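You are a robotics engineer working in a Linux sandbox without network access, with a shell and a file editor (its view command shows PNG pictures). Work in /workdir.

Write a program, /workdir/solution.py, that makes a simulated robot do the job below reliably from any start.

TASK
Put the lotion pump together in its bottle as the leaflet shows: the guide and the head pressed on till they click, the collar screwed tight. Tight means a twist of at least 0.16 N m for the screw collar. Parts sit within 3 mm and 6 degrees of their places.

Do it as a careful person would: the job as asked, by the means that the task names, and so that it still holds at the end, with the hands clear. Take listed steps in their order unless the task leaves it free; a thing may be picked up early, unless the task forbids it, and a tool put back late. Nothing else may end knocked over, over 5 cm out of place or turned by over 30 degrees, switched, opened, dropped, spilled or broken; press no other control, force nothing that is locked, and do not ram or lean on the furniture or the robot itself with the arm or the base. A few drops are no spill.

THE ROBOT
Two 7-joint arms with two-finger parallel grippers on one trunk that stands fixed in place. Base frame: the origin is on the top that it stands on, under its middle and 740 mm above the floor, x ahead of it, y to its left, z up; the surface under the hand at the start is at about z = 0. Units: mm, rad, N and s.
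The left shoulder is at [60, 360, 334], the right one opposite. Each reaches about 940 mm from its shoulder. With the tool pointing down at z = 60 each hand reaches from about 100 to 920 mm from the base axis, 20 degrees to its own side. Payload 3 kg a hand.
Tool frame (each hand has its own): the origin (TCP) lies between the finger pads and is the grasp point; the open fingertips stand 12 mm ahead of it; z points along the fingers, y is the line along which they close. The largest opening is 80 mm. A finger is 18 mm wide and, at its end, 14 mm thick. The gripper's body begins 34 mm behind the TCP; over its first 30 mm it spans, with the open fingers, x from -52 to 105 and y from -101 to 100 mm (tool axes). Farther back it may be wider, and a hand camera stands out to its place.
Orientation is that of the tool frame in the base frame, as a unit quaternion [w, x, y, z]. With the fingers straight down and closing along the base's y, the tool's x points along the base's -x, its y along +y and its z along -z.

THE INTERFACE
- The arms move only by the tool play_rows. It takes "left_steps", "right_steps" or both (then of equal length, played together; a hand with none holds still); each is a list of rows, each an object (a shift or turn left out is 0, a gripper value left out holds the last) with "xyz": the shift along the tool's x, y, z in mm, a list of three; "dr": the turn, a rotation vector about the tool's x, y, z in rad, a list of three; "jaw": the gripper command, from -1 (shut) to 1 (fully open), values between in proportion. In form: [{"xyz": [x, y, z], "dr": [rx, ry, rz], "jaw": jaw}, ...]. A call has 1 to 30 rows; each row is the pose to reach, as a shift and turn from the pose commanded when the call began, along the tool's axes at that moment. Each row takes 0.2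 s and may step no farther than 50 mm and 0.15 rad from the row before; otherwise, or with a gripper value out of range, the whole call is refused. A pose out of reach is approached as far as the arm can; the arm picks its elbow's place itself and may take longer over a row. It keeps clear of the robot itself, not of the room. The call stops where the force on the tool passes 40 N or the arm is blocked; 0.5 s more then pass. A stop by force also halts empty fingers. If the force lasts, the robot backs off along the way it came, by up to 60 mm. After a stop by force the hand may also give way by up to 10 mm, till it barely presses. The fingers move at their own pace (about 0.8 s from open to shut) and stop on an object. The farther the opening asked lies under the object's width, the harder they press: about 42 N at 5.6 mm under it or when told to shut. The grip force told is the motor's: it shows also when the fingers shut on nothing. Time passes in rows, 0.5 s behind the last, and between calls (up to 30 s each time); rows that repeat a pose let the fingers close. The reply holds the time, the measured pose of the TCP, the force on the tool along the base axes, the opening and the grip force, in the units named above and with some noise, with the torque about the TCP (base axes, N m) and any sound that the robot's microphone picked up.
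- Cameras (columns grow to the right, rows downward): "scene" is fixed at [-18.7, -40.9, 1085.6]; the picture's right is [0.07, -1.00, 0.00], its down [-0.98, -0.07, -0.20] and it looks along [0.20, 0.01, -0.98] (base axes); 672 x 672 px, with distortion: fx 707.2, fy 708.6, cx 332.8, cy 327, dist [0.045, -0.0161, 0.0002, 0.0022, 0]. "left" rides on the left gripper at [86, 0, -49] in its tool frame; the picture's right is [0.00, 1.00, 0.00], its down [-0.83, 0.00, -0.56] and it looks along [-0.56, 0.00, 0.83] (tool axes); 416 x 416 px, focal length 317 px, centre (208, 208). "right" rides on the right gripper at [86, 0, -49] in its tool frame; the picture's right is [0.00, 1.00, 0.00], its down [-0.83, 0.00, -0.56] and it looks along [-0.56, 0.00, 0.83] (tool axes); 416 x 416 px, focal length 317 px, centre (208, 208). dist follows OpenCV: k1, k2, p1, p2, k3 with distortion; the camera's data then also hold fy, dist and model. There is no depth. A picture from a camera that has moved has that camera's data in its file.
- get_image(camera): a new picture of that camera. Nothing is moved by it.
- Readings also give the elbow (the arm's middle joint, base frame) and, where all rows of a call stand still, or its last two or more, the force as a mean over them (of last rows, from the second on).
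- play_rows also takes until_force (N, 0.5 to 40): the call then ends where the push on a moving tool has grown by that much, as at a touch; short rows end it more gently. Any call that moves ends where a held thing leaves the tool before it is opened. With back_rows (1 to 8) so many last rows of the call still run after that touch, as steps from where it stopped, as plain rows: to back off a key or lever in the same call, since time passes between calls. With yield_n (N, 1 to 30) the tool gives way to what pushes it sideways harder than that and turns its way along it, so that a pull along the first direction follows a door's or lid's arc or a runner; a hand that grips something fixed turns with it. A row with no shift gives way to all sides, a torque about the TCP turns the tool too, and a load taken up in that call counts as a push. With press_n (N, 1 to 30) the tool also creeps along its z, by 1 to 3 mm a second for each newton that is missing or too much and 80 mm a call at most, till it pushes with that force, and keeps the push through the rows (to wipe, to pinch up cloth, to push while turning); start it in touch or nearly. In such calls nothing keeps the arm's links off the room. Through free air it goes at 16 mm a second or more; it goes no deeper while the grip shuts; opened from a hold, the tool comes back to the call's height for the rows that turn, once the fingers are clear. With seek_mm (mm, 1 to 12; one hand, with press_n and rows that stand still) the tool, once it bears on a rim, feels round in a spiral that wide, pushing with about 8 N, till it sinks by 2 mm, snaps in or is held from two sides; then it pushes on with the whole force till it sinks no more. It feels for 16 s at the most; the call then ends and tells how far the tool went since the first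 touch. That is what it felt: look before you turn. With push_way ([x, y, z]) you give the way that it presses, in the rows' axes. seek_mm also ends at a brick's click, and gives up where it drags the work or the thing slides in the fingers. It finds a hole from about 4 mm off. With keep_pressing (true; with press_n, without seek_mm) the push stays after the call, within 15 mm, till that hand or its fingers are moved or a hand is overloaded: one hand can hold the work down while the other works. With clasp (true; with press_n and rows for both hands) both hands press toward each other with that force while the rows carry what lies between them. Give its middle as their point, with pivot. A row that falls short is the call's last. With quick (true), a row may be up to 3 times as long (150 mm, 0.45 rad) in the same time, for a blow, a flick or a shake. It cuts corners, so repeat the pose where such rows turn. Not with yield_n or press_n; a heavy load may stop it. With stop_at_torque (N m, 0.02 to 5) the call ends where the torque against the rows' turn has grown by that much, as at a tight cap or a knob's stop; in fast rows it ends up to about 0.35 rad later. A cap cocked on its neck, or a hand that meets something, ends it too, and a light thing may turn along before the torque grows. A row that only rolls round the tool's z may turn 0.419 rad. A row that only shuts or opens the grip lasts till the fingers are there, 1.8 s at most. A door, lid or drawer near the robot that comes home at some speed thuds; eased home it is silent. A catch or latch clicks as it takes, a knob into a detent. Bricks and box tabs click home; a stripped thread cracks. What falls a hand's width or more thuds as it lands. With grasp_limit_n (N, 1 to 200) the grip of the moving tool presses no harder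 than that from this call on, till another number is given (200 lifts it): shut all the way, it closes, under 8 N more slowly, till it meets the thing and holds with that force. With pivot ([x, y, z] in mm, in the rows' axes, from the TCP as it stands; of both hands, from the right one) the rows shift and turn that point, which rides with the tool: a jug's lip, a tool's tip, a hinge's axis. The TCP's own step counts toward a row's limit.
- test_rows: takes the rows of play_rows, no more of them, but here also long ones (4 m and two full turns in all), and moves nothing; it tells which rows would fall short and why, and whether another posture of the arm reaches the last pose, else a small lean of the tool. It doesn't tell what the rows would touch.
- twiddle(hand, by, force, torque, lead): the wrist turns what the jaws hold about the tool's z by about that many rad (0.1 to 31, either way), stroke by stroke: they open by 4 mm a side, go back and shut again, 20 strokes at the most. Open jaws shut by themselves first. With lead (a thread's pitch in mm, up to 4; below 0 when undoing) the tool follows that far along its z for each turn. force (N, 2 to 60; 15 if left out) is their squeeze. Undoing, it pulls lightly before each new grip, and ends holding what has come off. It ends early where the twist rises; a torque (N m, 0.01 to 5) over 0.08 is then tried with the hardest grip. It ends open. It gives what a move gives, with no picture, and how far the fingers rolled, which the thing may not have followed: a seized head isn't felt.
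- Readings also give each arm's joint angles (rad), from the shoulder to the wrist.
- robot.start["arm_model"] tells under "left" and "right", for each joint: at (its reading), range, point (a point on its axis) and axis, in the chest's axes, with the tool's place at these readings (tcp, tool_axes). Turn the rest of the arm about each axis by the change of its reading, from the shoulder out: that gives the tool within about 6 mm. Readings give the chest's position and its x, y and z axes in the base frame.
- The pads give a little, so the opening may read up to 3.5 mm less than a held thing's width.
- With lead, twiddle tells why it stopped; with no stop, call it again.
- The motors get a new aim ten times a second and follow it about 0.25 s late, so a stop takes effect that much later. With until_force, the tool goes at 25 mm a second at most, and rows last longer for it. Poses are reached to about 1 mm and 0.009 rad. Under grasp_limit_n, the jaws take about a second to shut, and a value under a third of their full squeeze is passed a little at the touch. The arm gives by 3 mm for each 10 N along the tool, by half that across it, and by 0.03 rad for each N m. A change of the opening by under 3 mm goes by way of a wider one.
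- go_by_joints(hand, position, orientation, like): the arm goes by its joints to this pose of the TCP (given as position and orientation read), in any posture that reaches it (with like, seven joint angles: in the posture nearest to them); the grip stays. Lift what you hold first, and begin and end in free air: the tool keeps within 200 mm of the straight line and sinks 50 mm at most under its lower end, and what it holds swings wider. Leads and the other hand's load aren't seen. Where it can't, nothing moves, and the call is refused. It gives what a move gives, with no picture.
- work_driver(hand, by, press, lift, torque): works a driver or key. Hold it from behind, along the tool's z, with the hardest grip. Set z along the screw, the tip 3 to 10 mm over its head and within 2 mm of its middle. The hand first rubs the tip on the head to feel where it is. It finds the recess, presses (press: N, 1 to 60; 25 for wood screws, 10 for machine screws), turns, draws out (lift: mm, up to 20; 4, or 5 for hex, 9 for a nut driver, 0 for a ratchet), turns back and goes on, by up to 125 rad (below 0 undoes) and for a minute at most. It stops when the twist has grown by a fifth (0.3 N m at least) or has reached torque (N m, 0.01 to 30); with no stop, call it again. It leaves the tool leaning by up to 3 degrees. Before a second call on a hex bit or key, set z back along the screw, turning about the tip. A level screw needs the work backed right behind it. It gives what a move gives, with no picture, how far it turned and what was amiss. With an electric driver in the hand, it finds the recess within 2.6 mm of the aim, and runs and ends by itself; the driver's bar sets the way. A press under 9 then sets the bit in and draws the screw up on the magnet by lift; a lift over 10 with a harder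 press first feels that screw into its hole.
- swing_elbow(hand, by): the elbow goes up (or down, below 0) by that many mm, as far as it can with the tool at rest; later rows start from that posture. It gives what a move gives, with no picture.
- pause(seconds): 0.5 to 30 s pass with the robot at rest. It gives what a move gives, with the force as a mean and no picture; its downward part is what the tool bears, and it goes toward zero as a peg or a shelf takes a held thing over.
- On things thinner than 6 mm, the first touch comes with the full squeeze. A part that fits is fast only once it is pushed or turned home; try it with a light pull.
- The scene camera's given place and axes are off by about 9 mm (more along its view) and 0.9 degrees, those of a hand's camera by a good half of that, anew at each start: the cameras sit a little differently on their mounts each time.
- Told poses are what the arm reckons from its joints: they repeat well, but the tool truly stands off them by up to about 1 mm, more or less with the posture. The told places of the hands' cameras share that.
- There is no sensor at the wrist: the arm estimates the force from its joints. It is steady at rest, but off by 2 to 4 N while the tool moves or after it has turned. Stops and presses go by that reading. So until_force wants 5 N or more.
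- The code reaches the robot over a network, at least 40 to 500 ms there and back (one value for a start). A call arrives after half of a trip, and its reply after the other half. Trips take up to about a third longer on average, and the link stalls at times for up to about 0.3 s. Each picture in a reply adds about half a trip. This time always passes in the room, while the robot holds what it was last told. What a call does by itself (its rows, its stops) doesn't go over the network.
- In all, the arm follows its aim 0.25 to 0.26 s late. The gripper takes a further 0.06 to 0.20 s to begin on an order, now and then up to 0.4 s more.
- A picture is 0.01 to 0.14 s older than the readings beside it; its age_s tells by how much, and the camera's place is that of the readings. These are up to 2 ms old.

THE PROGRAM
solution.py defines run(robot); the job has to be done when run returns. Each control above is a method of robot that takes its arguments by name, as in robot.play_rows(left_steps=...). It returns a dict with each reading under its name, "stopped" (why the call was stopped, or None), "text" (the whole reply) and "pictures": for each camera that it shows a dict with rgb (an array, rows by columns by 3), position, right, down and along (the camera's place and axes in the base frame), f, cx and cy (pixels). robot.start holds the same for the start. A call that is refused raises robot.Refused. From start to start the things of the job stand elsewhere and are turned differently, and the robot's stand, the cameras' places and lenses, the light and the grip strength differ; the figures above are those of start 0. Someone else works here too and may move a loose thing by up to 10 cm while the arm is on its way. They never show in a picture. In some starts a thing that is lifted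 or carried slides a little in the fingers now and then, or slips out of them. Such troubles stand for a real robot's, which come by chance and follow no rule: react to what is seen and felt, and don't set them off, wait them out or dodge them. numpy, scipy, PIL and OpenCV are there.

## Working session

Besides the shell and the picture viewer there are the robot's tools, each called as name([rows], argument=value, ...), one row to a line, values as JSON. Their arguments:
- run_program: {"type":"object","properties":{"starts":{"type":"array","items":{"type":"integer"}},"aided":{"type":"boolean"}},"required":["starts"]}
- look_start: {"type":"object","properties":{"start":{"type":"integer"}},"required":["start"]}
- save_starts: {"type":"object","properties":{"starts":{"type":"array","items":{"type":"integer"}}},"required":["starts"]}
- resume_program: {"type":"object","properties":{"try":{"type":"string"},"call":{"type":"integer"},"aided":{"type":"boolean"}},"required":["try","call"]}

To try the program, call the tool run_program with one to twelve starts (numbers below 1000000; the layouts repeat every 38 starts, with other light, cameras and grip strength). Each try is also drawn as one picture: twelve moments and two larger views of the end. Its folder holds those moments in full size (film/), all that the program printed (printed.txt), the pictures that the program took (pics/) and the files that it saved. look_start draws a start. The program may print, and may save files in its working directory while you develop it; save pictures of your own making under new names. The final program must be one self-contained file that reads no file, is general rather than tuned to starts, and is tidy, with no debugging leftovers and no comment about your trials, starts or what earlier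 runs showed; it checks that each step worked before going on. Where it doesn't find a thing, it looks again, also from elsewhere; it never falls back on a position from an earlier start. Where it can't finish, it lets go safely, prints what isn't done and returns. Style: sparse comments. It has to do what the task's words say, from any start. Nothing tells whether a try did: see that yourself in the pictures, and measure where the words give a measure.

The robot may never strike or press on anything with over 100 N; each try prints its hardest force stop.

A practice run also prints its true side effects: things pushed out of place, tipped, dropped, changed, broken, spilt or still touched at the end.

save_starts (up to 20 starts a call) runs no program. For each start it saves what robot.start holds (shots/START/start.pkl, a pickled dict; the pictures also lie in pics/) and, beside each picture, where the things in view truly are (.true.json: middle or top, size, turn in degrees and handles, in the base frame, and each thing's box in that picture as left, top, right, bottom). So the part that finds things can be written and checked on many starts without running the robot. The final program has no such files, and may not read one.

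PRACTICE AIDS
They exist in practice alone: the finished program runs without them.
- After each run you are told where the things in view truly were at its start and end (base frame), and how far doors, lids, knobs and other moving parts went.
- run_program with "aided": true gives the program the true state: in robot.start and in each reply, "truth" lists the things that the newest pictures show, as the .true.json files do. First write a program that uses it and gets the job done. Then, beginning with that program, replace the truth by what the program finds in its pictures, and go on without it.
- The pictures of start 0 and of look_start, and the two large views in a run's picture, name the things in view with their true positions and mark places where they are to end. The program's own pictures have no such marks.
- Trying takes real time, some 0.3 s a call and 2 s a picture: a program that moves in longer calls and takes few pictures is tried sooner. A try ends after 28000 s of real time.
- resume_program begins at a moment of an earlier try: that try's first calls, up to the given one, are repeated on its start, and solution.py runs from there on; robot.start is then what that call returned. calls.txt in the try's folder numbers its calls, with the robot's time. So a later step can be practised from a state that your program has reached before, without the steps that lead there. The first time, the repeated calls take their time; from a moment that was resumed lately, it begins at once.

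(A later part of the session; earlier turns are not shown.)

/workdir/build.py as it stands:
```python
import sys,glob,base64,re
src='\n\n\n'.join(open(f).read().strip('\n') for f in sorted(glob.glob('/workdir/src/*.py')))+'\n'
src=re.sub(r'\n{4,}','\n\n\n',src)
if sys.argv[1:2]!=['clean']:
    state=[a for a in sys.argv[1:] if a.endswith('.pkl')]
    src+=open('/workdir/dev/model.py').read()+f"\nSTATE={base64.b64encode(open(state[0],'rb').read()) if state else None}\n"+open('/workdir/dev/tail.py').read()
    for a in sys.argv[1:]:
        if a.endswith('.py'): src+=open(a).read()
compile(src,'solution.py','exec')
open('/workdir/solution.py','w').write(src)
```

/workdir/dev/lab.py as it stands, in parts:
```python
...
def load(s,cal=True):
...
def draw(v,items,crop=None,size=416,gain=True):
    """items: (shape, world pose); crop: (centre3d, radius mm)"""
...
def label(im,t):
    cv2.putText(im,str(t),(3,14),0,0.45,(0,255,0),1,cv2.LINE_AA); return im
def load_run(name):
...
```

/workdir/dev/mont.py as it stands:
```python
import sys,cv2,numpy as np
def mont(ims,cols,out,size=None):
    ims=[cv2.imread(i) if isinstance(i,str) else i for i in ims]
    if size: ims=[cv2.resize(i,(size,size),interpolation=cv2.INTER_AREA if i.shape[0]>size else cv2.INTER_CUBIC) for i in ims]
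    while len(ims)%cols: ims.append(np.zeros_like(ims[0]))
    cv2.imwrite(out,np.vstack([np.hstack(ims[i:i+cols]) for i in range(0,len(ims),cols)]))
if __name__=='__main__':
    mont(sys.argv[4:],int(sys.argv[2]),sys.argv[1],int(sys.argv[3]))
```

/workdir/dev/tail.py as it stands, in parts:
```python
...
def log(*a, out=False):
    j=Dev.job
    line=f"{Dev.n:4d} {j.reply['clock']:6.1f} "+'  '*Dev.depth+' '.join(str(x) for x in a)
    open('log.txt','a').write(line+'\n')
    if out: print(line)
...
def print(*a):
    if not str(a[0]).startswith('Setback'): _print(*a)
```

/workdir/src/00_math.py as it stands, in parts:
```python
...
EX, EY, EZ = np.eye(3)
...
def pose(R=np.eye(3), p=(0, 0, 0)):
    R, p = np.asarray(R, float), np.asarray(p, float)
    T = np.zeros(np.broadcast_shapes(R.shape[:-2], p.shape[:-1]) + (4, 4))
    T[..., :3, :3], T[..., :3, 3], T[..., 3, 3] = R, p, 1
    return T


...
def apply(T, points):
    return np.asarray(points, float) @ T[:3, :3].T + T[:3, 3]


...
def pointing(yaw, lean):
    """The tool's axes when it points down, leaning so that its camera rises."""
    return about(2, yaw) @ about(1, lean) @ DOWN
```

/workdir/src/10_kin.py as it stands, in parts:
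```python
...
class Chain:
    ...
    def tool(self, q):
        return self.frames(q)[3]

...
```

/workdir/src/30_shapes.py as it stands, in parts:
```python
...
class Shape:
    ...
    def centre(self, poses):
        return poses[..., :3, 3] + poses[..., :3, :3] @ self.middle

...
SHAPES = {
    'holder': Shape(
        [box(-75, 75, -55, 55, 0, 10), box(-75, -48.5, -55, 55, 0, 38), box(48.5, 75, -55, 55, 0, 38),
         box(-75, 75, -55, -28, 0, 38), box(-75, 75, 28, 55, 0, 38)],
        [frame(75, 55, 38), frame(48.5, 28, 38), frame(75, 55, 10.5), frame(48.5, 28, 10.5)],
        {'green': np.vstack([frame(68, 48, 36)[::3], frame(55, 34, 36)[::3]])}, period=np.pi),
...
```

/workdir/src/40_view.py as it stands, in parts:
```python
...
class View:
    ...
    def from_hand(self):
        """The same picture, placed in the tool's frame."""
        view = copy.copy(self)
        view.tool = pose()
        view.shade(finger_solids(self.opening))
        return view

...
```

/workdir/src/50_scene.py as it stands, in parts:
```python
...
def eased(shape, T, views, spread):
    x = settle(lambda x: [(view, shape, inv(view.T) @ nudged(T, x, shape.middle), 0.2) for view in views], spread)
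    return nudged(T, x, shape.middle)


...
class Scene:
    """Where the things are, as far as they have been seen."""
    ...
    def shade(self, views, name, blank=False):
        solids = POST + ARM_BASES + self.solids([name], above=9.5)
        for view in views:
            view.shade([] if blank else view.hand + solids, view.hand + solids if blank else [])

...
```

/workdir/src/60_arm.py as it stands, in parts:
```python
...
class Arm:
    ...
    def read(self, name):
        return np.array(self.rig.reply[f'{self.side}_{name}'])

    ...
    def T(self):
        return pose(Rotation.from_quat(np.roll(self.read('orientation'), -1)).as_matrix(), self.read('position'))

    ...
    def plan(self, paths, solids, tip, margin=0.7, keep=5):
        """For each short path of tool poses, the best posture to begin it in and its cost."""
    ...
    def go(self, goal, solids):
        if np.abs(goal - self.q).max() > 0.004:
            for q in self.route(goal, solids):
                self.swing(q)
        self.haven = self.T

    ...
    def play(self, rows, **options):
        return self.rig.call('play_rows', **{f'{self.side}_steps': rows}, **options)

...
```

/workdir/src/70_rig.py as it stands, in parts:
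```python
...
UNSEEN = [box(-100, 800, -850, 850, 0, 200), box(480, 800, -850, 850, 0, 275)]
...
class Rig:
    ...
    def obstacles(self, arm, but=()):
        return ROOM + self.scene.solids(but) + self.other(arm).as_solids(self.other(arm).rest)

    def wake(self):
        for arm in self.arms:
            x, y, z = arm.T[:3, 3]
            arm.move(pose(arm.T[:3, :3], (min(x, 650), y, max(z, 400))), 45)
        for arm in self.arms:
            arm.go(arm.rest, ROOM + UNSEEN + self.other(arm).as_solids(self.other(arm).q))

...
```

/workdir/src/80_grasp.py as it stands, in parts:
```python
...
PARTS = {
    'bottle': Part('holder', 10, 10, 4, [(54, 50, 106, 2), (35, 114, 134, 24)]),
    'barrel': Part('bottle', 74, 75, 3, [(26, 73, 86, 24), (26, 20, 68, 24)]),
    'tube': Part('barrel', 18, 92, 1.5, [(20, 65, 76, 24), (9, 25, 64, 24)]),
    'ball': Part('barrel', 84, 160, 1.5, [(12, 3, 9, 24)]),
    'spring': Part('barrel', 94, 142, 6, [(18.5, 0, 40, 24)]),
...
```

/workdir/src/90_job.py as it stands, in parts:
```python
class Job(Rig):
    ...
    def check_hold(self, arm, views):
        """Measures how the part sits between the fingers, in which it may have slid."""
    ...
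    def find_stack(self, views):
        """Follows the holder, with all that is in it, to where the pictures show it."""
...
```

```bash
cd /workdir && cat > dev/sec.sh <<'EOF'
#!/bin/bash
# sec.sh run_start 'from' 'to'
f=runs/${1/_/_start}/log.txt
sed -n "/$2/,/$3/p" $f | grep -v "go_by_joints\| look v" | sed "s/{'until_force': \([0-9]*\)}/uf\1/; s/  */ /g" | cut -c1-${W:-150}
EOF
chmod +x dev/sec.sh; dev/sec.sh 032_0 "  feed" "let_go"; dev/sec.sh 032_0 " screw" "= screw" | awk 'NR<14 || /stop_at/' ; dev/sec.sh 032_0 " screw" "= screw" | tail -7; grep "CONF\|err" runs/032_start0/log.txt | cut -c1-200
```

```text
 32 356.7 feed left T[312. -31.4 190.2]tilt134.8 1
 33 359.4 . l 10 uf6 [312.5 -30.9 198. ] F [-1.2 -0.9 -1.1] M [0.14, 0.0, 0.09] o 11.1 
 34 361.0 . l 4 uf6 [311.5 -31.8 190.6] F [0.1 0.3 0.2] M [-0.04, -0.01, 0.16] o 11.1 
 34 361.0 = lower left T[312. -31.4 190.2]tilt134.8 -> 0.37
 34 361.0 = feed -> True
 34 361.0 let_go left
 67 402.4 feed left T[311.2 -31.9 170.5]tilt168.5 1
 68 404.9 . l 9 uf6 [311.6 -32.6 202.7] F [-0.7 0. 0.9] M [0.01, 0.08, 0.0] o 24.4 
 69 408.1 . l 13 uf6 [311.7 -32.1 178.7] F [-0.9 -0.1 0.2] M [0.02, -0.14, -0.02] o 24.4 
 70 410.6 . l 5 uf6 [311. -32. 172.8] F [0.9 1.4 1.1] M [0.01, 0.12, 0.01] o 24.4 stopped in row 5 (left hand): the force on the tool changed by as mu
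 70 410.6 = lower left T[311.2 -31.9 170.5]tilt168.5 -> 2.27
 70 410.6 = feed -> True
 70 410.6 press left
 71 411.5 . l 1 [311. -32. 172.6] F [0.2 1.5 2.5] M [0.04, 0.11, 0.03] o 24.4 
 72 412.5 . l 1 [311.1 -32.1 172.3] F [-1.1 2.9 7.7] M [0.03, 0.12, 0.05] o 24.4 
 73 413.4 . l 1 [311.3 -31.6 172.2] F [-1.5 1.7 9.5] M [-0.08, 0.11, 0.02] o 24.4 snap 
 73 413.4 HEARD snap
 73 413.4 = press -> True
 73 413.4 let_go left
 107 455.5 feed left T[311.1 -31.7 159.2]tilt134.9 1
 108 459.4 . l 16 uf6 [310.6 -31.8 191.8] F [-0.1 0.1 0.4] M [0.03, 0.13, 0.05] o 42.4 
 109 462.7 . l 13 uf6 [311.5 -31.9 171.6] F [0.4 0. 1.4] M [0.12, -0.13, 0.05] o 42.4 stopped in row 13 (left hand): the force on the tool changed by 
 109 462.7 HEARD snap
 109 462.7 = lower left T[311.1 -31.7 159.2]tilt134.9 -> 12.37
 110 463.8 . l 1 [311.1 -31.9 175.6] F [ 0.9 -0.4 -0.4] M [0.12, -0.09, -0.17] o 42.4 
 111 464.7 . l 1 [311.3 -31.7 174.4] F [ 0.3 -0.5 0. ] M [0.12, -0.2, -0.07] o 42.0 
 112 465.6 . l 1 [310.2 -32.9 174.5] F [ 0.4 -0.5 0.3] M [0.12, -0.17, -0.08] o 42.0 
 113 466.6 . l 1 [310.2 -33. 174.5] F [ 0.6 -0.4 -0.1] M [0.1, -0.14, -0.08] o 41.9 
 114 468.0 . l 4 uf6 [310.7 -33.1 172.5] F [-0.3 0. 1. ] M [-0.1, -0.12, 0.0] o 41.9 stopped in row 4 (left hand): the force on the tool changed by as
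 114 468.0 = lower left T[310.6 -32.6 159.2]tilt134.9 -> 13.27
 115 468.9 . l 1 [310.4 -32.9 177.6] F [-0.1 0.2 0. ] M [-0.12, -0.03, -0.24] o 41.9 
 116 469.8 . l 1 [310.3 -31.1 174.3] F [-0.1 0.3 0.4] M [-0.14, -0.17, 0.09] o 41.9 
 117 470.7 . l 1 [311.5 -30. 175.3] F [-0.6 0.1 0.2] M [-0.15, -0.21, 0.01] o 41.9 
 118 471.6 . l 1 [310.4 -31.3 175.4] F [0.2 0.5 0.2] M [-0.06, 0.0, 0.02] o 41.9 
 119 473.3 . l 5 uf6 [310.7 -31.5 172.2] F [0.5 0. 0.5] M [-0.02, 0.09, 0.12] o 41.9 stopped in row 5 (left hand): the force on the tool changed by as
 119 473.3 = lower left T[310.8 -30.7 159.2]tilt134.9 -> 12.97
 120 474.2 . l 1 [310.6 -30.5 177.3] F [ 0.3 -0.3 -1.2] M [0.03, 0.1, -0.16] o 41.9 
 121 475.1 . l 1 [311.8 -32.2 174.3] F [-0.2 0.3 -0.2] M [-0.02, 0.08, 0.07] o 41.9 
 122 476.0 . l 1 [311.8 -32.1 174.3] F [-0.2 0.4 0.2] M [-0.01, 0.03, 0.04] o 41.9 
 123 477.0 . l 1 [311.7 -33.2 175.6] F [-0.2 0.4 -0.1] M [0.03, 0.09, 0.02] o 41.9 
 124 478.5 . l 5 uf6 [312.2 -32.5 173.6] F [ 0.2 -0.7 0.6] M [0.04, -0.09, 0.07] o 41.9 stopped in row 4 (left hand): the force on the tool changed by
 124 478.5 = lower left T[311.9 -32.2 159.2]tilt134.9 -> 14.37
 125 479.4 . l 1 [311.8 -32.2 178.4] F [ 0.1 -0.7 -1.2] M [0.03, -0.11, -0.08] o 41.9 
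 126 480.3 . l 1 [310.9 -32.4 176. ] F [-0.5 -1.2 -1.1] M [0.11, -0.09, 0.1] o 41.9 
 127 481.4 . l 1 [309.6 -31.4 175.9] F [-0.3 -1.6 -0.7] M [0.1, -0.08, 0.06] o 41.9 
 128 482.3 . l 1 [309.8 -32.3 175.8] F [-0.3 -1.6 -0.9] M [0.05, 0.06, -0.01] o 41.9 
 129 483.8 . l 5 uf6 [310.3 -32.6 173.6] F [0. 0.7 0.8] M [-0.12, -0.04, 0.04] o 41.9 stopped in row 4 (left hand): the force on the tool changed by a
 129 483.8 = lower left T[310.1 -31.8 159.2]tilt134.9 -> 14.37
 130 484.7 . l 1 [309.8 -32.4 178.8] F [-0.2 0.8 -0.5] M [-0.04, 0.01, -0.13] o 41.9 
 131 485.6 . l 1 [312.4 -30.5 176. ] F [-0.1 0.8 0.5] M [-0.12, -0.06, 0.07] o 41.9 
 132 486.5 . l 1 [311.4 -30.9 175.8] F [-0.1 0.5 0.2] M [-0.02, -0.04, 0.0] o 41.9 
 133 487.4 . l 1 [311.4 -30.8 175.8] F [-0.1 0.3 0. ] M [-0.04, -0.02, 0.0] o 41.9 
 134 489.0 . l 5 uf6 [312.5 -31.1 173.6] F [-0.7 0.9 0.1] M [-0.14, -0.01, 0.03] o 41.9 stopped in row 4 (left hand): the force on the tool changed by
 134 489.0 = lower left T[311.7 -30.9 159.2]tilt134.9 -> 14.37
 135 489.9 . l 1 [311.8 -30.7 178. ] F [-1.3 0.8 -0.3] M [-0.12, -0.11, -0.23] o 41.9 
 136 490.8 . l 1 [311.6 -32.6 176.3] F [-1.4 -0.1 0.3] M [-0.02, -0.18, -0.14] o 41.9 
 137 491.8 . l 1 [311.4 -32.9 176.5] F [-1.4 0.3 0.4] M [-0.07, -0.22, -0.12] o 41.9 
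 138 492.8 . l 1 [310.8 -32.9 176.1] F [-1.5 0.3 0. ] M [0.0, -0.2, -0.11] o 41.9 
 139 494.3 . l 5 uf6 [311. -32.8 173.6] F [ 0.7 -0.8 0.6] M [0.01, 0.1, 0.05] o 41.9 stopped in row 4 (left hand): the force on the tool changed by as
 139 494.3 = lower left T[311.1 -32.7 159.2]tilt134.9 -> 14.37
 140 495.2 . l 1 [311.2 -32.7 178.8] F [ 1.6 0.1 -1.6] M [0.06, 0.23, 0.0] o 41.9 
 141 496.1 . l 1 [310. -30.6 175.7] F [ 1.6 -0.3 -0.8] M [0.11, 0.1, 0.08] o 41.9 
 142 497.1 . l 1 [309.9 -30.9 175.7] F [ 1.8 0.5 -1. ] M [0.0, 0.16, 0.06] o 41.9 
 143 497.9 . l 1 [311.1 -31.6 176.5] F [ 1.6 1.5 -0.5] M [-0.1, 0.23, 0.17] o 41.9 
 144 499.5 . l 5 uf6 [310.3 -31.2 173.3] F [-1.2 -0.6 -0.1] M [0.09, -0.07, -0.08] o 41.9 stopped in row 4 (left hand): the force on the tool changed 
 144 499.5 = lower left T[310.3 -31. 159.2]tilt134.9 -> 14.07
 145 500.4 . l 1 [310.2 -31. 178.6] F [-1.4 -0.8 -0.9] M [0.1, -0.01, -0.24] o 41.9 
 146 501.3 . l 1 [312. -31.7 175.3] F [-0.9 -0.9 -0.7] M [0.05, 0.04, 0.02] o 41.9 
 147 502.2 . l 1 [311.8 -31.8 176.6] F [-0.9 -0.5 -0.5] M [0.03, 0.06, -0.06] o 41.9 
 148 503.1 . l 1 [313.1 -31.8 175.3] F [-1.1 -0.7 0.2] M [0.0, 0.0, 0.06] o 41.9 
 149 504.6 . l 5 uf6 [312.4 -32.3 173.6] F [0.3 0.5 0.4] M [0.05, -0.06, 0.03] o 41.9 stopped in row 4 (left hand): the force on the tool changed by a
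 149 504.6 = lower left T[312.1 -31.7 159.2]tilt134.9 -> 14.37
 149 504.6 = feed -> False
 150 507.1 . l 8 [311.1 -30.6 236.3] F [ 1.1 -0.6 -0.8] M [0.06, -0.04, -0.1] o 41.9 
 150 507.1 hover left arr(24, 4, 4) 76.61 arr(24,)
 150 507.1 = hover -> 10
 150 507.1 take_aim left
 152 509.0 . l 3 [361.4 -30.9 235.9] F [0.8 0.4 0.6] M [-0.17, -0.08, -0.06] o 41.9 
 154 510.8 . l 4 [310.4 -80.4 236.3] F [ 1.1 1.1 -0.4] M [-0.02, 0.03, 0.04] o 41.9 
 155 510.8 = find_stack [v25,v26,v27] -> True
 155 510.8 = take_aim -> True
 155 510.8 collar err[1.1 0.7 0.7] z[214.0, 236.0] age0 | guide err[ 1.2 -0.1 0.6] z[152.0, 170.0] age0 held T[-15. -0. 15.5]tilt134.9
 156 512.7 . l 3 [311.9 -32.3 235.9] F [0.2 0.1 0.1] M [-0.04, -0.26, -0.18] o 41.9 
 157 514.0 . l 3 [311.5 -32.3 223.3] F [ 0.3 -0.5 0.8] M [-0.16, -0.1, -0.13] o 41.9 
 158 515.0 . l 1 [311. -32.1 222. ] F [ 0.4 -0.4 0.4] M [-0.09, -0.05, -0.11] o 41.9 
 159 516.0 . l 1 [311.2 -32.2 223.3] F [ 0.3 -0.4 -0.1] M [-0.09, -0.08, -0.2] o 41.9 
 159 516.0 feed left T[311.5 -32.2 159.2]tilt134.9 1.80
 160 520.1 . l 17 uf6 [312.1 -32.3 190.7] F [ 0.8 1.2 -0.4] M [0.18, 0.1, 0.2] o 41.9 
 161 522.9 . l 12 uf6 [311.6 -32.7 173.6] F [ 1.2 -0.6 1.2] M [-0.1, 0.0, -0.07] o 41.9 stopped in row 11 (left hand): the force on the tool changed b
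 161 522.9 = lower left T[311.5 -32.2 159.2]tilt134.9 -> 14.43
 162 523.8 . l 1 [311.6 -32.6 178.1] F [ 1. -0.2 0.1] M [-0.05, 0.1, -0.21] o 41.9 
 163 524.7 . l 1 [310.4 -33.7 176.8] F [ 1.2 -0.6 0.7] M [-0.03, 0.12, -0.16] o 41.9 
 164 525.6 . l 1 [310.6 -33.8 176. ] F [ 1.1 -0.6 0.7] M [-0.08, 0.12, -0.22] o 41.9 
 165 526.5 . l 1 [310.5 -33.8 176. ] F [ 1.3 -0.7 0.7] M [-0.09, 0.12, -0.21] o 41.9 
 166 528.0 . l 5 uf6 [311.5 -33.7 173.5] F [-0.9 0.1 1.8] M [-0.01, -0.16, 0.05] o 41.9 stopped in row 4 (left hand): the force on the tool changed by
 166 528.0 = lower left T[310.7 -33.8 159.2]tilt134.9 -> 14.33
 167 528.9 . l 1 [310.8 -33.5 178. ] F [-1.5 0. 0.5] M [0.01, -0.15, -0.07] o 41.9 
 168 529.8 . l 1 [311.3 -30.9 176.9] F [-1.6 -0.1 0.4] M [0.01, -0.22, 0.08] o 41.9 
 169 530.7 . l 1 [311. -29.9 175.5] F [-1.4 -0.4 -0.3] M [0.04, -0.05, 0.11] o 41.9 
 170 531.8 . l 1 [311. -30. 175.6] F [-1.9 -0.4 -0.8] M [0.06, -0.08, 0.09] o 41.9 
 171 533.5 . l 5 uf6 [310.5 -31. 167.4] F [-0.1 0.1 -0.2] M [-0.01, -0.04, 0.18] o 41.9 
 172 535.2 . l 5 uf6 [311.1 -30.4 159. ] F [ 0.4 -0.2 0.7] M [-0.09, 0.0, -0.08] o 41.9 
 172 535.2 = lower left T[311. -30.5 159.2]tilt134.9 -> -0.17
 172 535.2 = feed -> True
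 172 535.2 let_go left
 290 748.5 feed left T[311.6 -32.9 207.1]tilt157.1 1
 291 750.3 . l 5 uf6 [312.6 -33.2 217.3] F [-1.1 1.1 4.3] M [0.0, -0.01, 0.12] o 30.4 
 292 752.0 . l 6 uf6 [312.3 -33.4 213.6] F [ 0.8 0.1 -0.4] M [0.06, 0.06, -0.06] o 30.4 stopped in row 5 (left hand): the force on the tool changed by
 292 752.0 = lower left T[311.6 -32.9 207.1]tilt157.1 -> 6.51
 292 752.0 = feed -> True
 292 752.0 press left
 293 752.9 . l 1 [312.5 -33. 213.5] F [0.9 0.3 2.5] M [0.0, 0.12, -0.05] o 30.4 
 294 753.8 . l 1 [311.8 -33.7 213.4] F [2. 0.4 4.4] M [0.14, 0.07, -0.05] o 30.4 
 295 754.7 . l 1 [312.5 -33.6 213.3] F [0.3 1. 7. ] M [0.14, 0.06, -0.11] o 30.4 
 296 755.6 . l 1 [312.6 -33.5 213.1] F [-0.4 0.6 11.4] M [0.18, 0.04, -0.05] o 30.4 
 297 756.7 . l 1 [312.2 -33.8 213. ] F [ 0.2 0.1 11.3] M [0.23, 0.01, -0.1] o 30.4 
 298 757.6 . l 1 [311.8 -33.6 210.5] F [0.9 0.2 9. ] M [0.17, 0.03, -0.08] o 30.4 
 299 758.5 . l 1 [312.4 -33.3 209.1] F [-0.3 0.6 9.4] M [0.13, 0.04, -0.11] o 30.4 snap 
 299 758.5 HEARD snap
 299 758.5 = press -> True
 299 758.5 let_go left
 174 537.6 screw
 177 542.9 . l 1 jaw [311.1 -32.2 200.1] F [ 0.2 0.5 -0.4] M [0.02, -0.17, 0.0] o 59.8 
 178 544.2 . l 3 [311.7 -32.4 151.4] F [0.1 0.3 0.5] M [-0.06, -0.13, 0.1] o 59.8 
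 179 545.1 . l 1 [311.6 -32. 150.2] F [ 0.5 -0.3 0.7] M [-0.02, -0.15, 0.03] o 59.8 
 180 546.0 . l 1 [310.4 -31.8 150.5] F [ 0.2 -0.2 0. ] M [0.0, -0.04, 0.0] o 59.8 
 181 547.9 . l 1 jaw [310.6 -31.6 150.5] F [-0.3 0.2 0.4] M [-0.03, -0.07, 0.0] o 42.6 
 182 554.5 . l 30 {'stop_at_torque': 0.4} [310.4 -31.9 149. ] F [-0.5 7.2 2.3] M [0.12, 0.52, -0.17] o 42.6 
 183 556.3 . l 1 jaw [310.4 -31.8 148.9] F [2. 5. 1.] M [-0.14, 0.25, -0.2] o 59.5 
 184 560.2 . l 16 [312.1 -32.6 150.9] F [ 0.5 0.4 -1.1] M [-0.04, -0.03, -0.18] o 59.5 
 185 561.1 . l 1 [311.2 -32.6 150.6] F [ 0.6 0.8 -0.6] M [-0.05, 0.02, -0.14] o 59.5 
 186 562.0 . l 1 [310.4 -31.6 150.6] F [-0.2 1.1 -0.5] M [-0.02, -0.14, -0.09] o 59.5 
 187 563.9 . l 1 jaw [310.7 -31.6 150.4] F [-0.2 1.4 -0.5] M [-0.07, -0.12, -0.1] o 42.6 
 188 571.0 . l 30 {'stop_at_torque': 0.4} [310.4 -31.5 149.1] F [-1.2 5.5 6. ] M [0.04, 0.79, 0.0] o 42.6 
 194 586.5 . l 30 {'stop_at_torque': 0.4} [310.6 -31.8 149.2] F [-1.7 4.5 3.9] M [0.07, 0.77, -0.07] o 42.6 
 200 603.3 . l 30 {'stop_at_torque': 0.4} [310.5 -31.6 149.6] F [1.3 6.7 4.3] M [0.03, 0.68, 0.11] o 42.4 
 206 619.8 . l 30 {'stop_at_torque': 0.4} [311.1 -31.8 149.7] F [0.9 3. 2.6] M [-0.24, 0.15, 0.31] o 42.4 stopped in row 21 (left hand): the torque gr
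 212 636.8 . l 30 {'stop_at_torque': 0.4} [310.8 -31.5 148.9] F [-0.8 4. 0.2] M [-0.07, 0.92, -0.04] o 41.9 
 218 652.5 . l 30 {'stop_at_torque': 0.4} [310.6 -31.7 148.8] F [0. 6.3 1.8] M [-0.07, 0.74, -0.02] o 41.9 
 224 666.8 . l 30 {'stop_at_torque': 0.4} [310.6 -32.3 149.7] F [0.9 4.2 1.7] M [-0.15, 0.31, 0.04] o 41.9 stopped in row 22 (left hand): the torque g
 230 675.8 . l 30 {'stop_at_torque': 0.4} [311.3 -31.8 150.9] F [-1.4 2. 0.6] M [-0.08, -0.01, 0.15] o 42.0 stopped in row 3 (left hand): the torque g
 236 682.4 . l 30 {'stop_at_torque': 0.4} [312.2 -32. 150.9] F [ 0.2 -0.2 -1. ] M [0.02, 0.03, -0.04] o 41.9 stopped in row 3 (left hand): the torque 
 242 689.3 . l 30 {'stop_at_torque': 0.4} [311.6 -31.7 150.7] F [ 0.7 0.1 -0.4] M [-0.07, -0.03, -0.14] o 41.7 stopped in row 3 (left hand): the torqu
 248 695.9 . l 30 {'stop_at_torque': 0.4} [312. -31.8 150.6] F [0.5 0.8 1. ] M [-0.17, -0.09, 0.05] o 41.7 stopped in row 3 (left hand): the torque gr
 254 702.7 . l 30 {'stop_at_torque': 0.4} [310.7 -31.3 151.4] F [0.2 0.6 2.7] M [0.14, -0.14, -0.12] o 41.9 stopped in row 3 (left hand): the torque g
 251 698.8 . l 1 [312. -32.4 150.5] F [-0.2 0.8 -0.1] M [-0.23, -0.1, 0.1] o 59.7 
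 252 699.8 . l 1 [310.7 -32.2 151.4] F [ 0.4 0.1 -0.7] M [-0.13, -0.05, -0.03] o 59.7 
 253 701.6 . l 1 jaw [310.7 -32.2 151.3] F [ 0.4 0.8 -0.6] M [-0.23, -0.06, 0.02] o 41.9 
 254 702.7 . l 30 {'stop_at_torque': 0.4} [310.7 -31.3 151.4] F [0.2 0.6 2.7] M [0.14, -0.14, -0.12] o 41.9 stopped in row 3 (left hand): the torque g
 255 704.0 . l 1 jaw [310.8 -31.2 151.3] F [ 0.2 -0.5 2.7] M [0.08, -0.26, 0.02] o 59.7 
 256 705.3 . l 3 [310.7 -31.1 201.1] F [0.2 0.2 0.7] M [0.05, 0.04, 0.15] o 59.7 
 256 705.3 = screw -> False
   7  323.3       plunger err[ 1.2  0.5 -0.1] z[0.0, 62.0] age0
  12  335.0     CONF plunger [186.  186.1] [244.7 244.7] 0.010863015153870002
  15  338.0     CONF plunger [238.6 238.8] [406.7 406.8] 0.00511717559830724
  28  351.8       plunger err[ 1.6  0.6 -0.5] z[180.0, 242.0] age0 | barrel err[ 1.3 -0.5  1.5] z[74.0, 160.0] age0 held T[-36.2  -0.   37. ]tilt134.8
  44  373.1       guide err[ 1.2  0.4 -0.2] z[9.0, 27.0] age0
  47  379.2     CONF guide [214.6 214.7] [388.5 388.5] 0.0024264098403752356
  50  382.2     CONF guide [241. 241.] [539.6 539.6] 0.0001978928700246341
  63  397.4       guide err[0.4 0.1 0.7] z[214.0, 232.0] age0 | plunger err[ 0.7  0.1 -0.2] z[134.0, 196.0] age0 held T[-3.3  0.  18.5]tilt168.5
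  84  427.9       collar err[0.4 0.  0.5] z[0.0, 22.0] age0
  87  432.9     CONF collar [399. 399.] [535.7 535.7] 0.0005437895529901609
  90  436.0     CONF collar [471.5 467.5] [714.9 714.9] 0.008023705319717061
 103  450.4       collar err[-0.  -0.1 -1.6] z[213.0, 235.0] age0 | guide err[ 1.4  0.3 -0.4] z[153.0, 171.0] age0 held T[-15.5   0.   15.1]tilt134.9
 155  510.8       collar err[1.1 0.7 0.7] z[214.0, 236.0] age0 | guide err[ 1.2 -0.1  0.6] z[152.0, 170.0] age0 held T[-15.   -0.   15.5]tilt134.9
 267  717.4       head err[ 1.1 -0.3 -0.4] z[9.0, 33.0] age0
 270  726.0     CONF head [369.4 369.4] [498.4 498.4] 0.0018422350810726785
 273  729.0     CONF head [422.1 422.1] [666.3 666.3] 0.0010905710062315875
 286  743.5       head err[0.5 0.2 0.9] z[213.0, 237.0] age0 | plunger err[ 0.4 -0.2 -0.7] z[134.0, 196.0] age0 held T[-8.7  0.1 22.2]tilt157.1
```

```bash
cd /workdir && sed -n '/ 73  413.4 /,/ 76 /p' runs/032_start0/log.txt | cut -c1-150; cat > dev/probe4.py <<'EOF'

def run(robot):
    job=Job(robot); job.wake(); rng=np.random.default_rng(1); out=[]
    for arm,yaw,lean in ((job.arms[0],-1,0.8),(job.arms[0],0.5,0.3),(job.arms[1],1.3,0.4)):
        T0=pose(pointing(yaw,lean),[300,-30,260])
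        q,c=arm.plan([[T0]],job.obstacles(arm)+UNSEEN,arm.tip); job.go(arm,q[0],UNSEEN)
        aim=arm.chain.tool(q[0]); rec=[]
        def to(p,n=1,tag='',**k):
            d=aim[:3,:3].T@(p-aim[:3,3]); r=arm.play([{'xyz':(d*i/n).tolist()} for i in range(1,n+1)],**k); aim[:3,3]=p
            rec.append((tag,*(arm.T[:3,3]-p),bool(r['stopped'])))
        for i in range(10):
            p=T0[:3,3]+np.r_[rng.normal(0,1,2),0]
            to(p+6*EZ,1,'up'); to(p+3*EZ,2,'mid',until_force=6); to(p,2,'down',until_force=6)
        for i in range(6):
            p=T0[:3,3]+np.r_[rng.normal(0,1,2),0]
            to(p+20*EZ,1,'UP'); to(p,10,'DOWN',until_force=6); to(p,5,'wait')
        out.append(rec)
    pickle.dump(out,open('rec.pkl','wb'))
EOF
python3 build.py dev/probe4.py
```

```text
  73  413.4     . l 1   [311.3 -31.6 172.2] F [-1.5  1.7  9.5] M [-0.08, 0.11, 0.02] o 24.4  snap 
  73  413.4     HEARD snap
  73  413.4   = press -> True
  73  413.4   let_go left
  74  415.5     . l 1 jaw  [311.2 -31.6 172.8] F [ 0.4  0.7 -0.6] M [0.01, 0.06, -0.07] o 35.5  pop 
  74  415.5     HEARD pop
  75  416.9     . l 3   [311.  -31.4 213.7] F [ 0.2  0.3 -1.5] M [-0.02, 0.01, -0.15] o 35.5   
  75  416.9 verify guide
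  76  418.3   . go_by_joints l [310.6 -31.7 253.3] dq 0.005 o 35.5  
```

run_program(starts=[0], aided=true)

```text
start 0: the program ran to its end; ended at 212 s after 155 calls; force stops 0; side effects: none; picture: runs/033_start0/film.png
truly, at the start (base frame, mm): bottle holder middle [309.0, -31.0, 19.0], turned -40.0 degrees; oblong lotion bottle middle [301.0, 110.0, 76.0], turned -169.0 degrees; pump barrel middle [182.0, 214.0, 52.0], turned 93.0 degrees; dip tube middle [311.0, 345.0, 38.0], turned 99.0 degrees; steel valve ball middle [136.0, 48.0, 6.0], turned 30.0 degrees; pump spring middle [207.0, -281.0, 29.0], turned 167.0 degrees; pump plunger middle [151.0, -223.0, 31.0], turned -21.0 degrees; stem guide middle [388.0, -299.0, 18.0], turned 179.0 degrees; screw collar middle [528.0, 164.0, 11.0], turned -147.0 degrees; pump head middle [312.0, -235.0, 21.0], turned -34.0 degrees; lotion pump leaflet middle [552.0, -275.0, 133.0], turned -85.0 degrees; small pump parts board middle [295.0, -220.0, 11.0], turned -90.0 degrees
truly, at the end (base frame, mm): bottle holder middle [309.0, -31.0, 19.0], turned -40.0 degrees; oblong lotion bottle middle [301.0, 110.0, 76.0], turned -169.0 degrees; pump barrel middle [182.0, 214.0, 52.0], turned 93.0 degrees; dip tube middle [311.0, 345.0, 38.0], turned 99.0 degrees; steel valve ball middle [136.0, 48.0, 6.0], turned 30.0 degrees; pump spring middle [207.0, -281.0, 29.0], turned 167.0 degrees; pump plunger middle [151.0, -223.0, 31.0], turned -21.0 degrees; screw collar middle [528.0, 164.0, 11.0], turned -147.0 degrees; pump head middle [312.0, -235.0, 21.0], turned -34.0 degrees; small pump parts board middle [295.0, -220.0, 11.0], turned -90.0 degrees; large pump parts board middle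 [291.0, 193.0, 20.0], turned -88.0 degrees; lotion pump leaflet middle [552.0, -275.0, 133.0], turned -85.0 degrees
```

```bash
cd /workdir && python3 - <<'EOF'
import pickle,numpy as np
for rec in pickle.load(open('runs/033_start0/rec.pkl','rb')):
    print()
    for tag in ('up','mid','down','DOWN','wait'):
        a=np.array([r[1:] for r in rec if r[0]==tag],float); print(tag,a.mean(0).round(2),a.std(0).round(2),' '.join(f'{x:.1f},{y:.1f}' for x,y in a[:,:2]))
EOF
```

```text
up [ 0.24 -0.08 -0.31  0.  ] [0.27 0.39 0.42 0.  ] 0.4,0.6 0.4,0.0 0.4,-0.1 0.3,-0.6 0.4,0.5 -0.0,-0.4 0.0,-0.6 -0.3,-0.2 0.7,-0.0 0.2,0.2
mid [ 0.22 -0.22 -0.25  0.  ] [0.22 0.27 0.22 0.  ] 0.3,0.3 0.3,0.0 -0.1,-0.4 0.5,-0.7 -0.1,-0.4 0.4,-0.4 0.1,-0.3 -0.0,-0.1 0.6,-0.0 0.3,-0.0
down [ 0.36 -0.16 -0.54  0.  ] [0.19 0.33 0.35 0.  ] 0.5,0.2 0.3,-0.1 0.3,-0.5 0.4,0.4 0.0,-0.2 0.6,-0.4 0.3,-0.7 0.1,0.0 0.6,-0.0 0.6,-0.1
DOWN [ 0.23 -0.17 -0.68  0.  ] [0.24 0.21 0.21 0.  ] 0.7,-0.1 0.2,-0.3 0.1,0.1 0.3,-0.4 -0.1,-0.4 0.2,0.1
wait [ 0.19 -0.12 -0.6   0.  ] [0.24 0.19 0.23 0.  ] 0.7,-0.0 0.1,-0.3 0.1,0.1 0.2,-0.4 -0.1,-0.2 0.2,0.1

up [-0.13  0.04 -0.24  0.  ] [0.15 0.3  0.3  0.  ] -0.0,-0.4 -0.1,0.1 -0.2,-0.2 -0.1,-0.3 -0.2,0.3 0.1,-0.3 -0.2,0.3 -0.2,0.5 0.1,0.0 -0.4,0.3
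mid [-0.13 -0.09 -0.25  0.  ] [0.21 0.36 0.31 0.  ] -0.2,-0.5 -0.0,0.1 -0.3,-0.1 0.1,-0.7 0.1,0.5 0.2,-0.5 -0.1,-0.2 -0.4,0.3 -0.2,0.1 -0.4,0.0
down [ 0.14 -0.09 -0.44  0.  ] [0.15 0.25 0.4  0.  ] 0.1,-0.1 -0.0,-0.1 0.0,-0.4 0.1,-0.5 0.4,0.3 0.2,-0.2 0.1,-0.3 0.2,0.3 0.4,0.0 -0.0,0.0
DOWN [ 0.31 -0.26 -0.32  0.  ] [0.23 0.25 0.27 0.  ] 0.2,-0.5 -0.1,-0.5 0.6,0.1 0.5,-0.1 0.2,-0.5 0.4,-0.1
wait [ 0.33 -0.19 -0.23  0.  ] [0.25 0.26 0.24 0.  ] 0.2,-0.5 -0.1,-0.4 0.7,0.2 0.5,-0.1 0.2,-0.4 0.4,0.0

up [-0.07  0.09 -0.26  0.  ] [0.27 0.22 0.37 0.  ] -0.1,0.2 -0.4,-0.3 -0.1,0.2 -0.1,-0.0 -0.1,0.4 0.4,0.3 -0.4,-0.2 0.3,0.2 0.0,0.0 -0.4,-0.0
mid [-0.04  0.17 -0.3   0.  ] [0.2  0.17 0.44 0.  ] -0.2,-0.0 -0.3,0.1 -0.1,0.2 -0.2,0.2 0.1,0.3 0.3,0.2 -0.2,-0.0 0.2,0.5 0.0,0.1 -0.2,-0.0
down [-0.09  0.27 -0.65  0.  ] [0.17 0.19 0.5  0.  ] -0.4,-0.0 -0.1,0.1 0.0,0.3 -0.3,0.1 -0.1,0.3 0.2,0.3 -0.1,0.4 0.0,0.6 -0.2,0.1 -0.1,0.4
DOWN [ 0.31  0.47 -0.85  0.  ] [0.11 0.09 0.15 0.  ] 0.2,0.4 0.2,0.3 0.3,0.5 0.4,0.4 0.5,0.6 0.2,0.6
wait [ 0.3   0.47 -0.72  0.  ] [0.1  0.09 0.12 0.  ] 0.2,0.4 0.2,0.3 0.3,0.5 0.3,0.4 0.5,0.6 0.2,0.6
```

```bash
cd /workdir && cat > dev/aimov.py <<'EOF'
exec(open('/workdir/dev/lab.py').read())
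V=load_run(sys.argv[1]); ks=[int(a) for a in sys.argv[2:]]
views=[V[k] for k in ks]
job=Job.__new__(Job); job.scene=Scene(); job.scene.where=dict(views[0].where); job.stack=views[0].stack
arm=views[0].arm; arm.part,arm.held=views[0].part,views[0].held; onto=PARTS[arm.part].onto
print('before',job.scene.where[onto][:3,3],arm.held[:3,3]); job.find_stack(views); print('stack',job.scene.where[onto][:3,3])
job.scene.shade(views,onto); T=eased(SHAPES[onto],job.scene.where[onto],views,[.7,.7,.4,0,0,0]); print('eased',T[:3,3])
for v in views: print(v.k,v.T[:3,3],eased(SHAPES[onto],T,[v],[2,2,0,0,0,0])[:3,3])
job.check_hold(arm,views); print(arm.held[:3,3],(views[0].tool@arm.held)[:3,2],views[0].tool[:3,:3])
ims=[label(draw(v,[(SHAPES[onto],T)],(apply(T,SHAPES[onto].height*EZ),28),400),v.k) for v in views]
v=views[-1].from_hand(); ims.append(draw(v,[(SHAPES[arm.part],arm.held)],(SHAPES[arm.part].centre(arm.held),SHAPES[arm.part].size*1.3),400))
mont(ims,4,'view/a.png')
EOF
python3 dev/aimov.py 032_0 25 26 27
```

```text
before [311.34 -31.71 152.57] [-15.54   0.02  15.09]
stack [311.39 -31.99 152.58]
eased [311.19 -32.12 152.6 ]
25 [286.79 -26.76 332.9 ] [311.19 -32.12 152.6 ]
26 [337.19 -27.16 332.5 ] [311.01 -32.13 152.6 ]
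27 [286.09 -76.66 333.1 ] [311.3  -32.13 152.6 ]
[-15.04  -0.    15.46] [-0.01  0.    1.  ] [[-0.7   0.17 -0.69]
 [ 0.12  0.98  0.12]
 [ 0.7  -0.   -0.71]]
```

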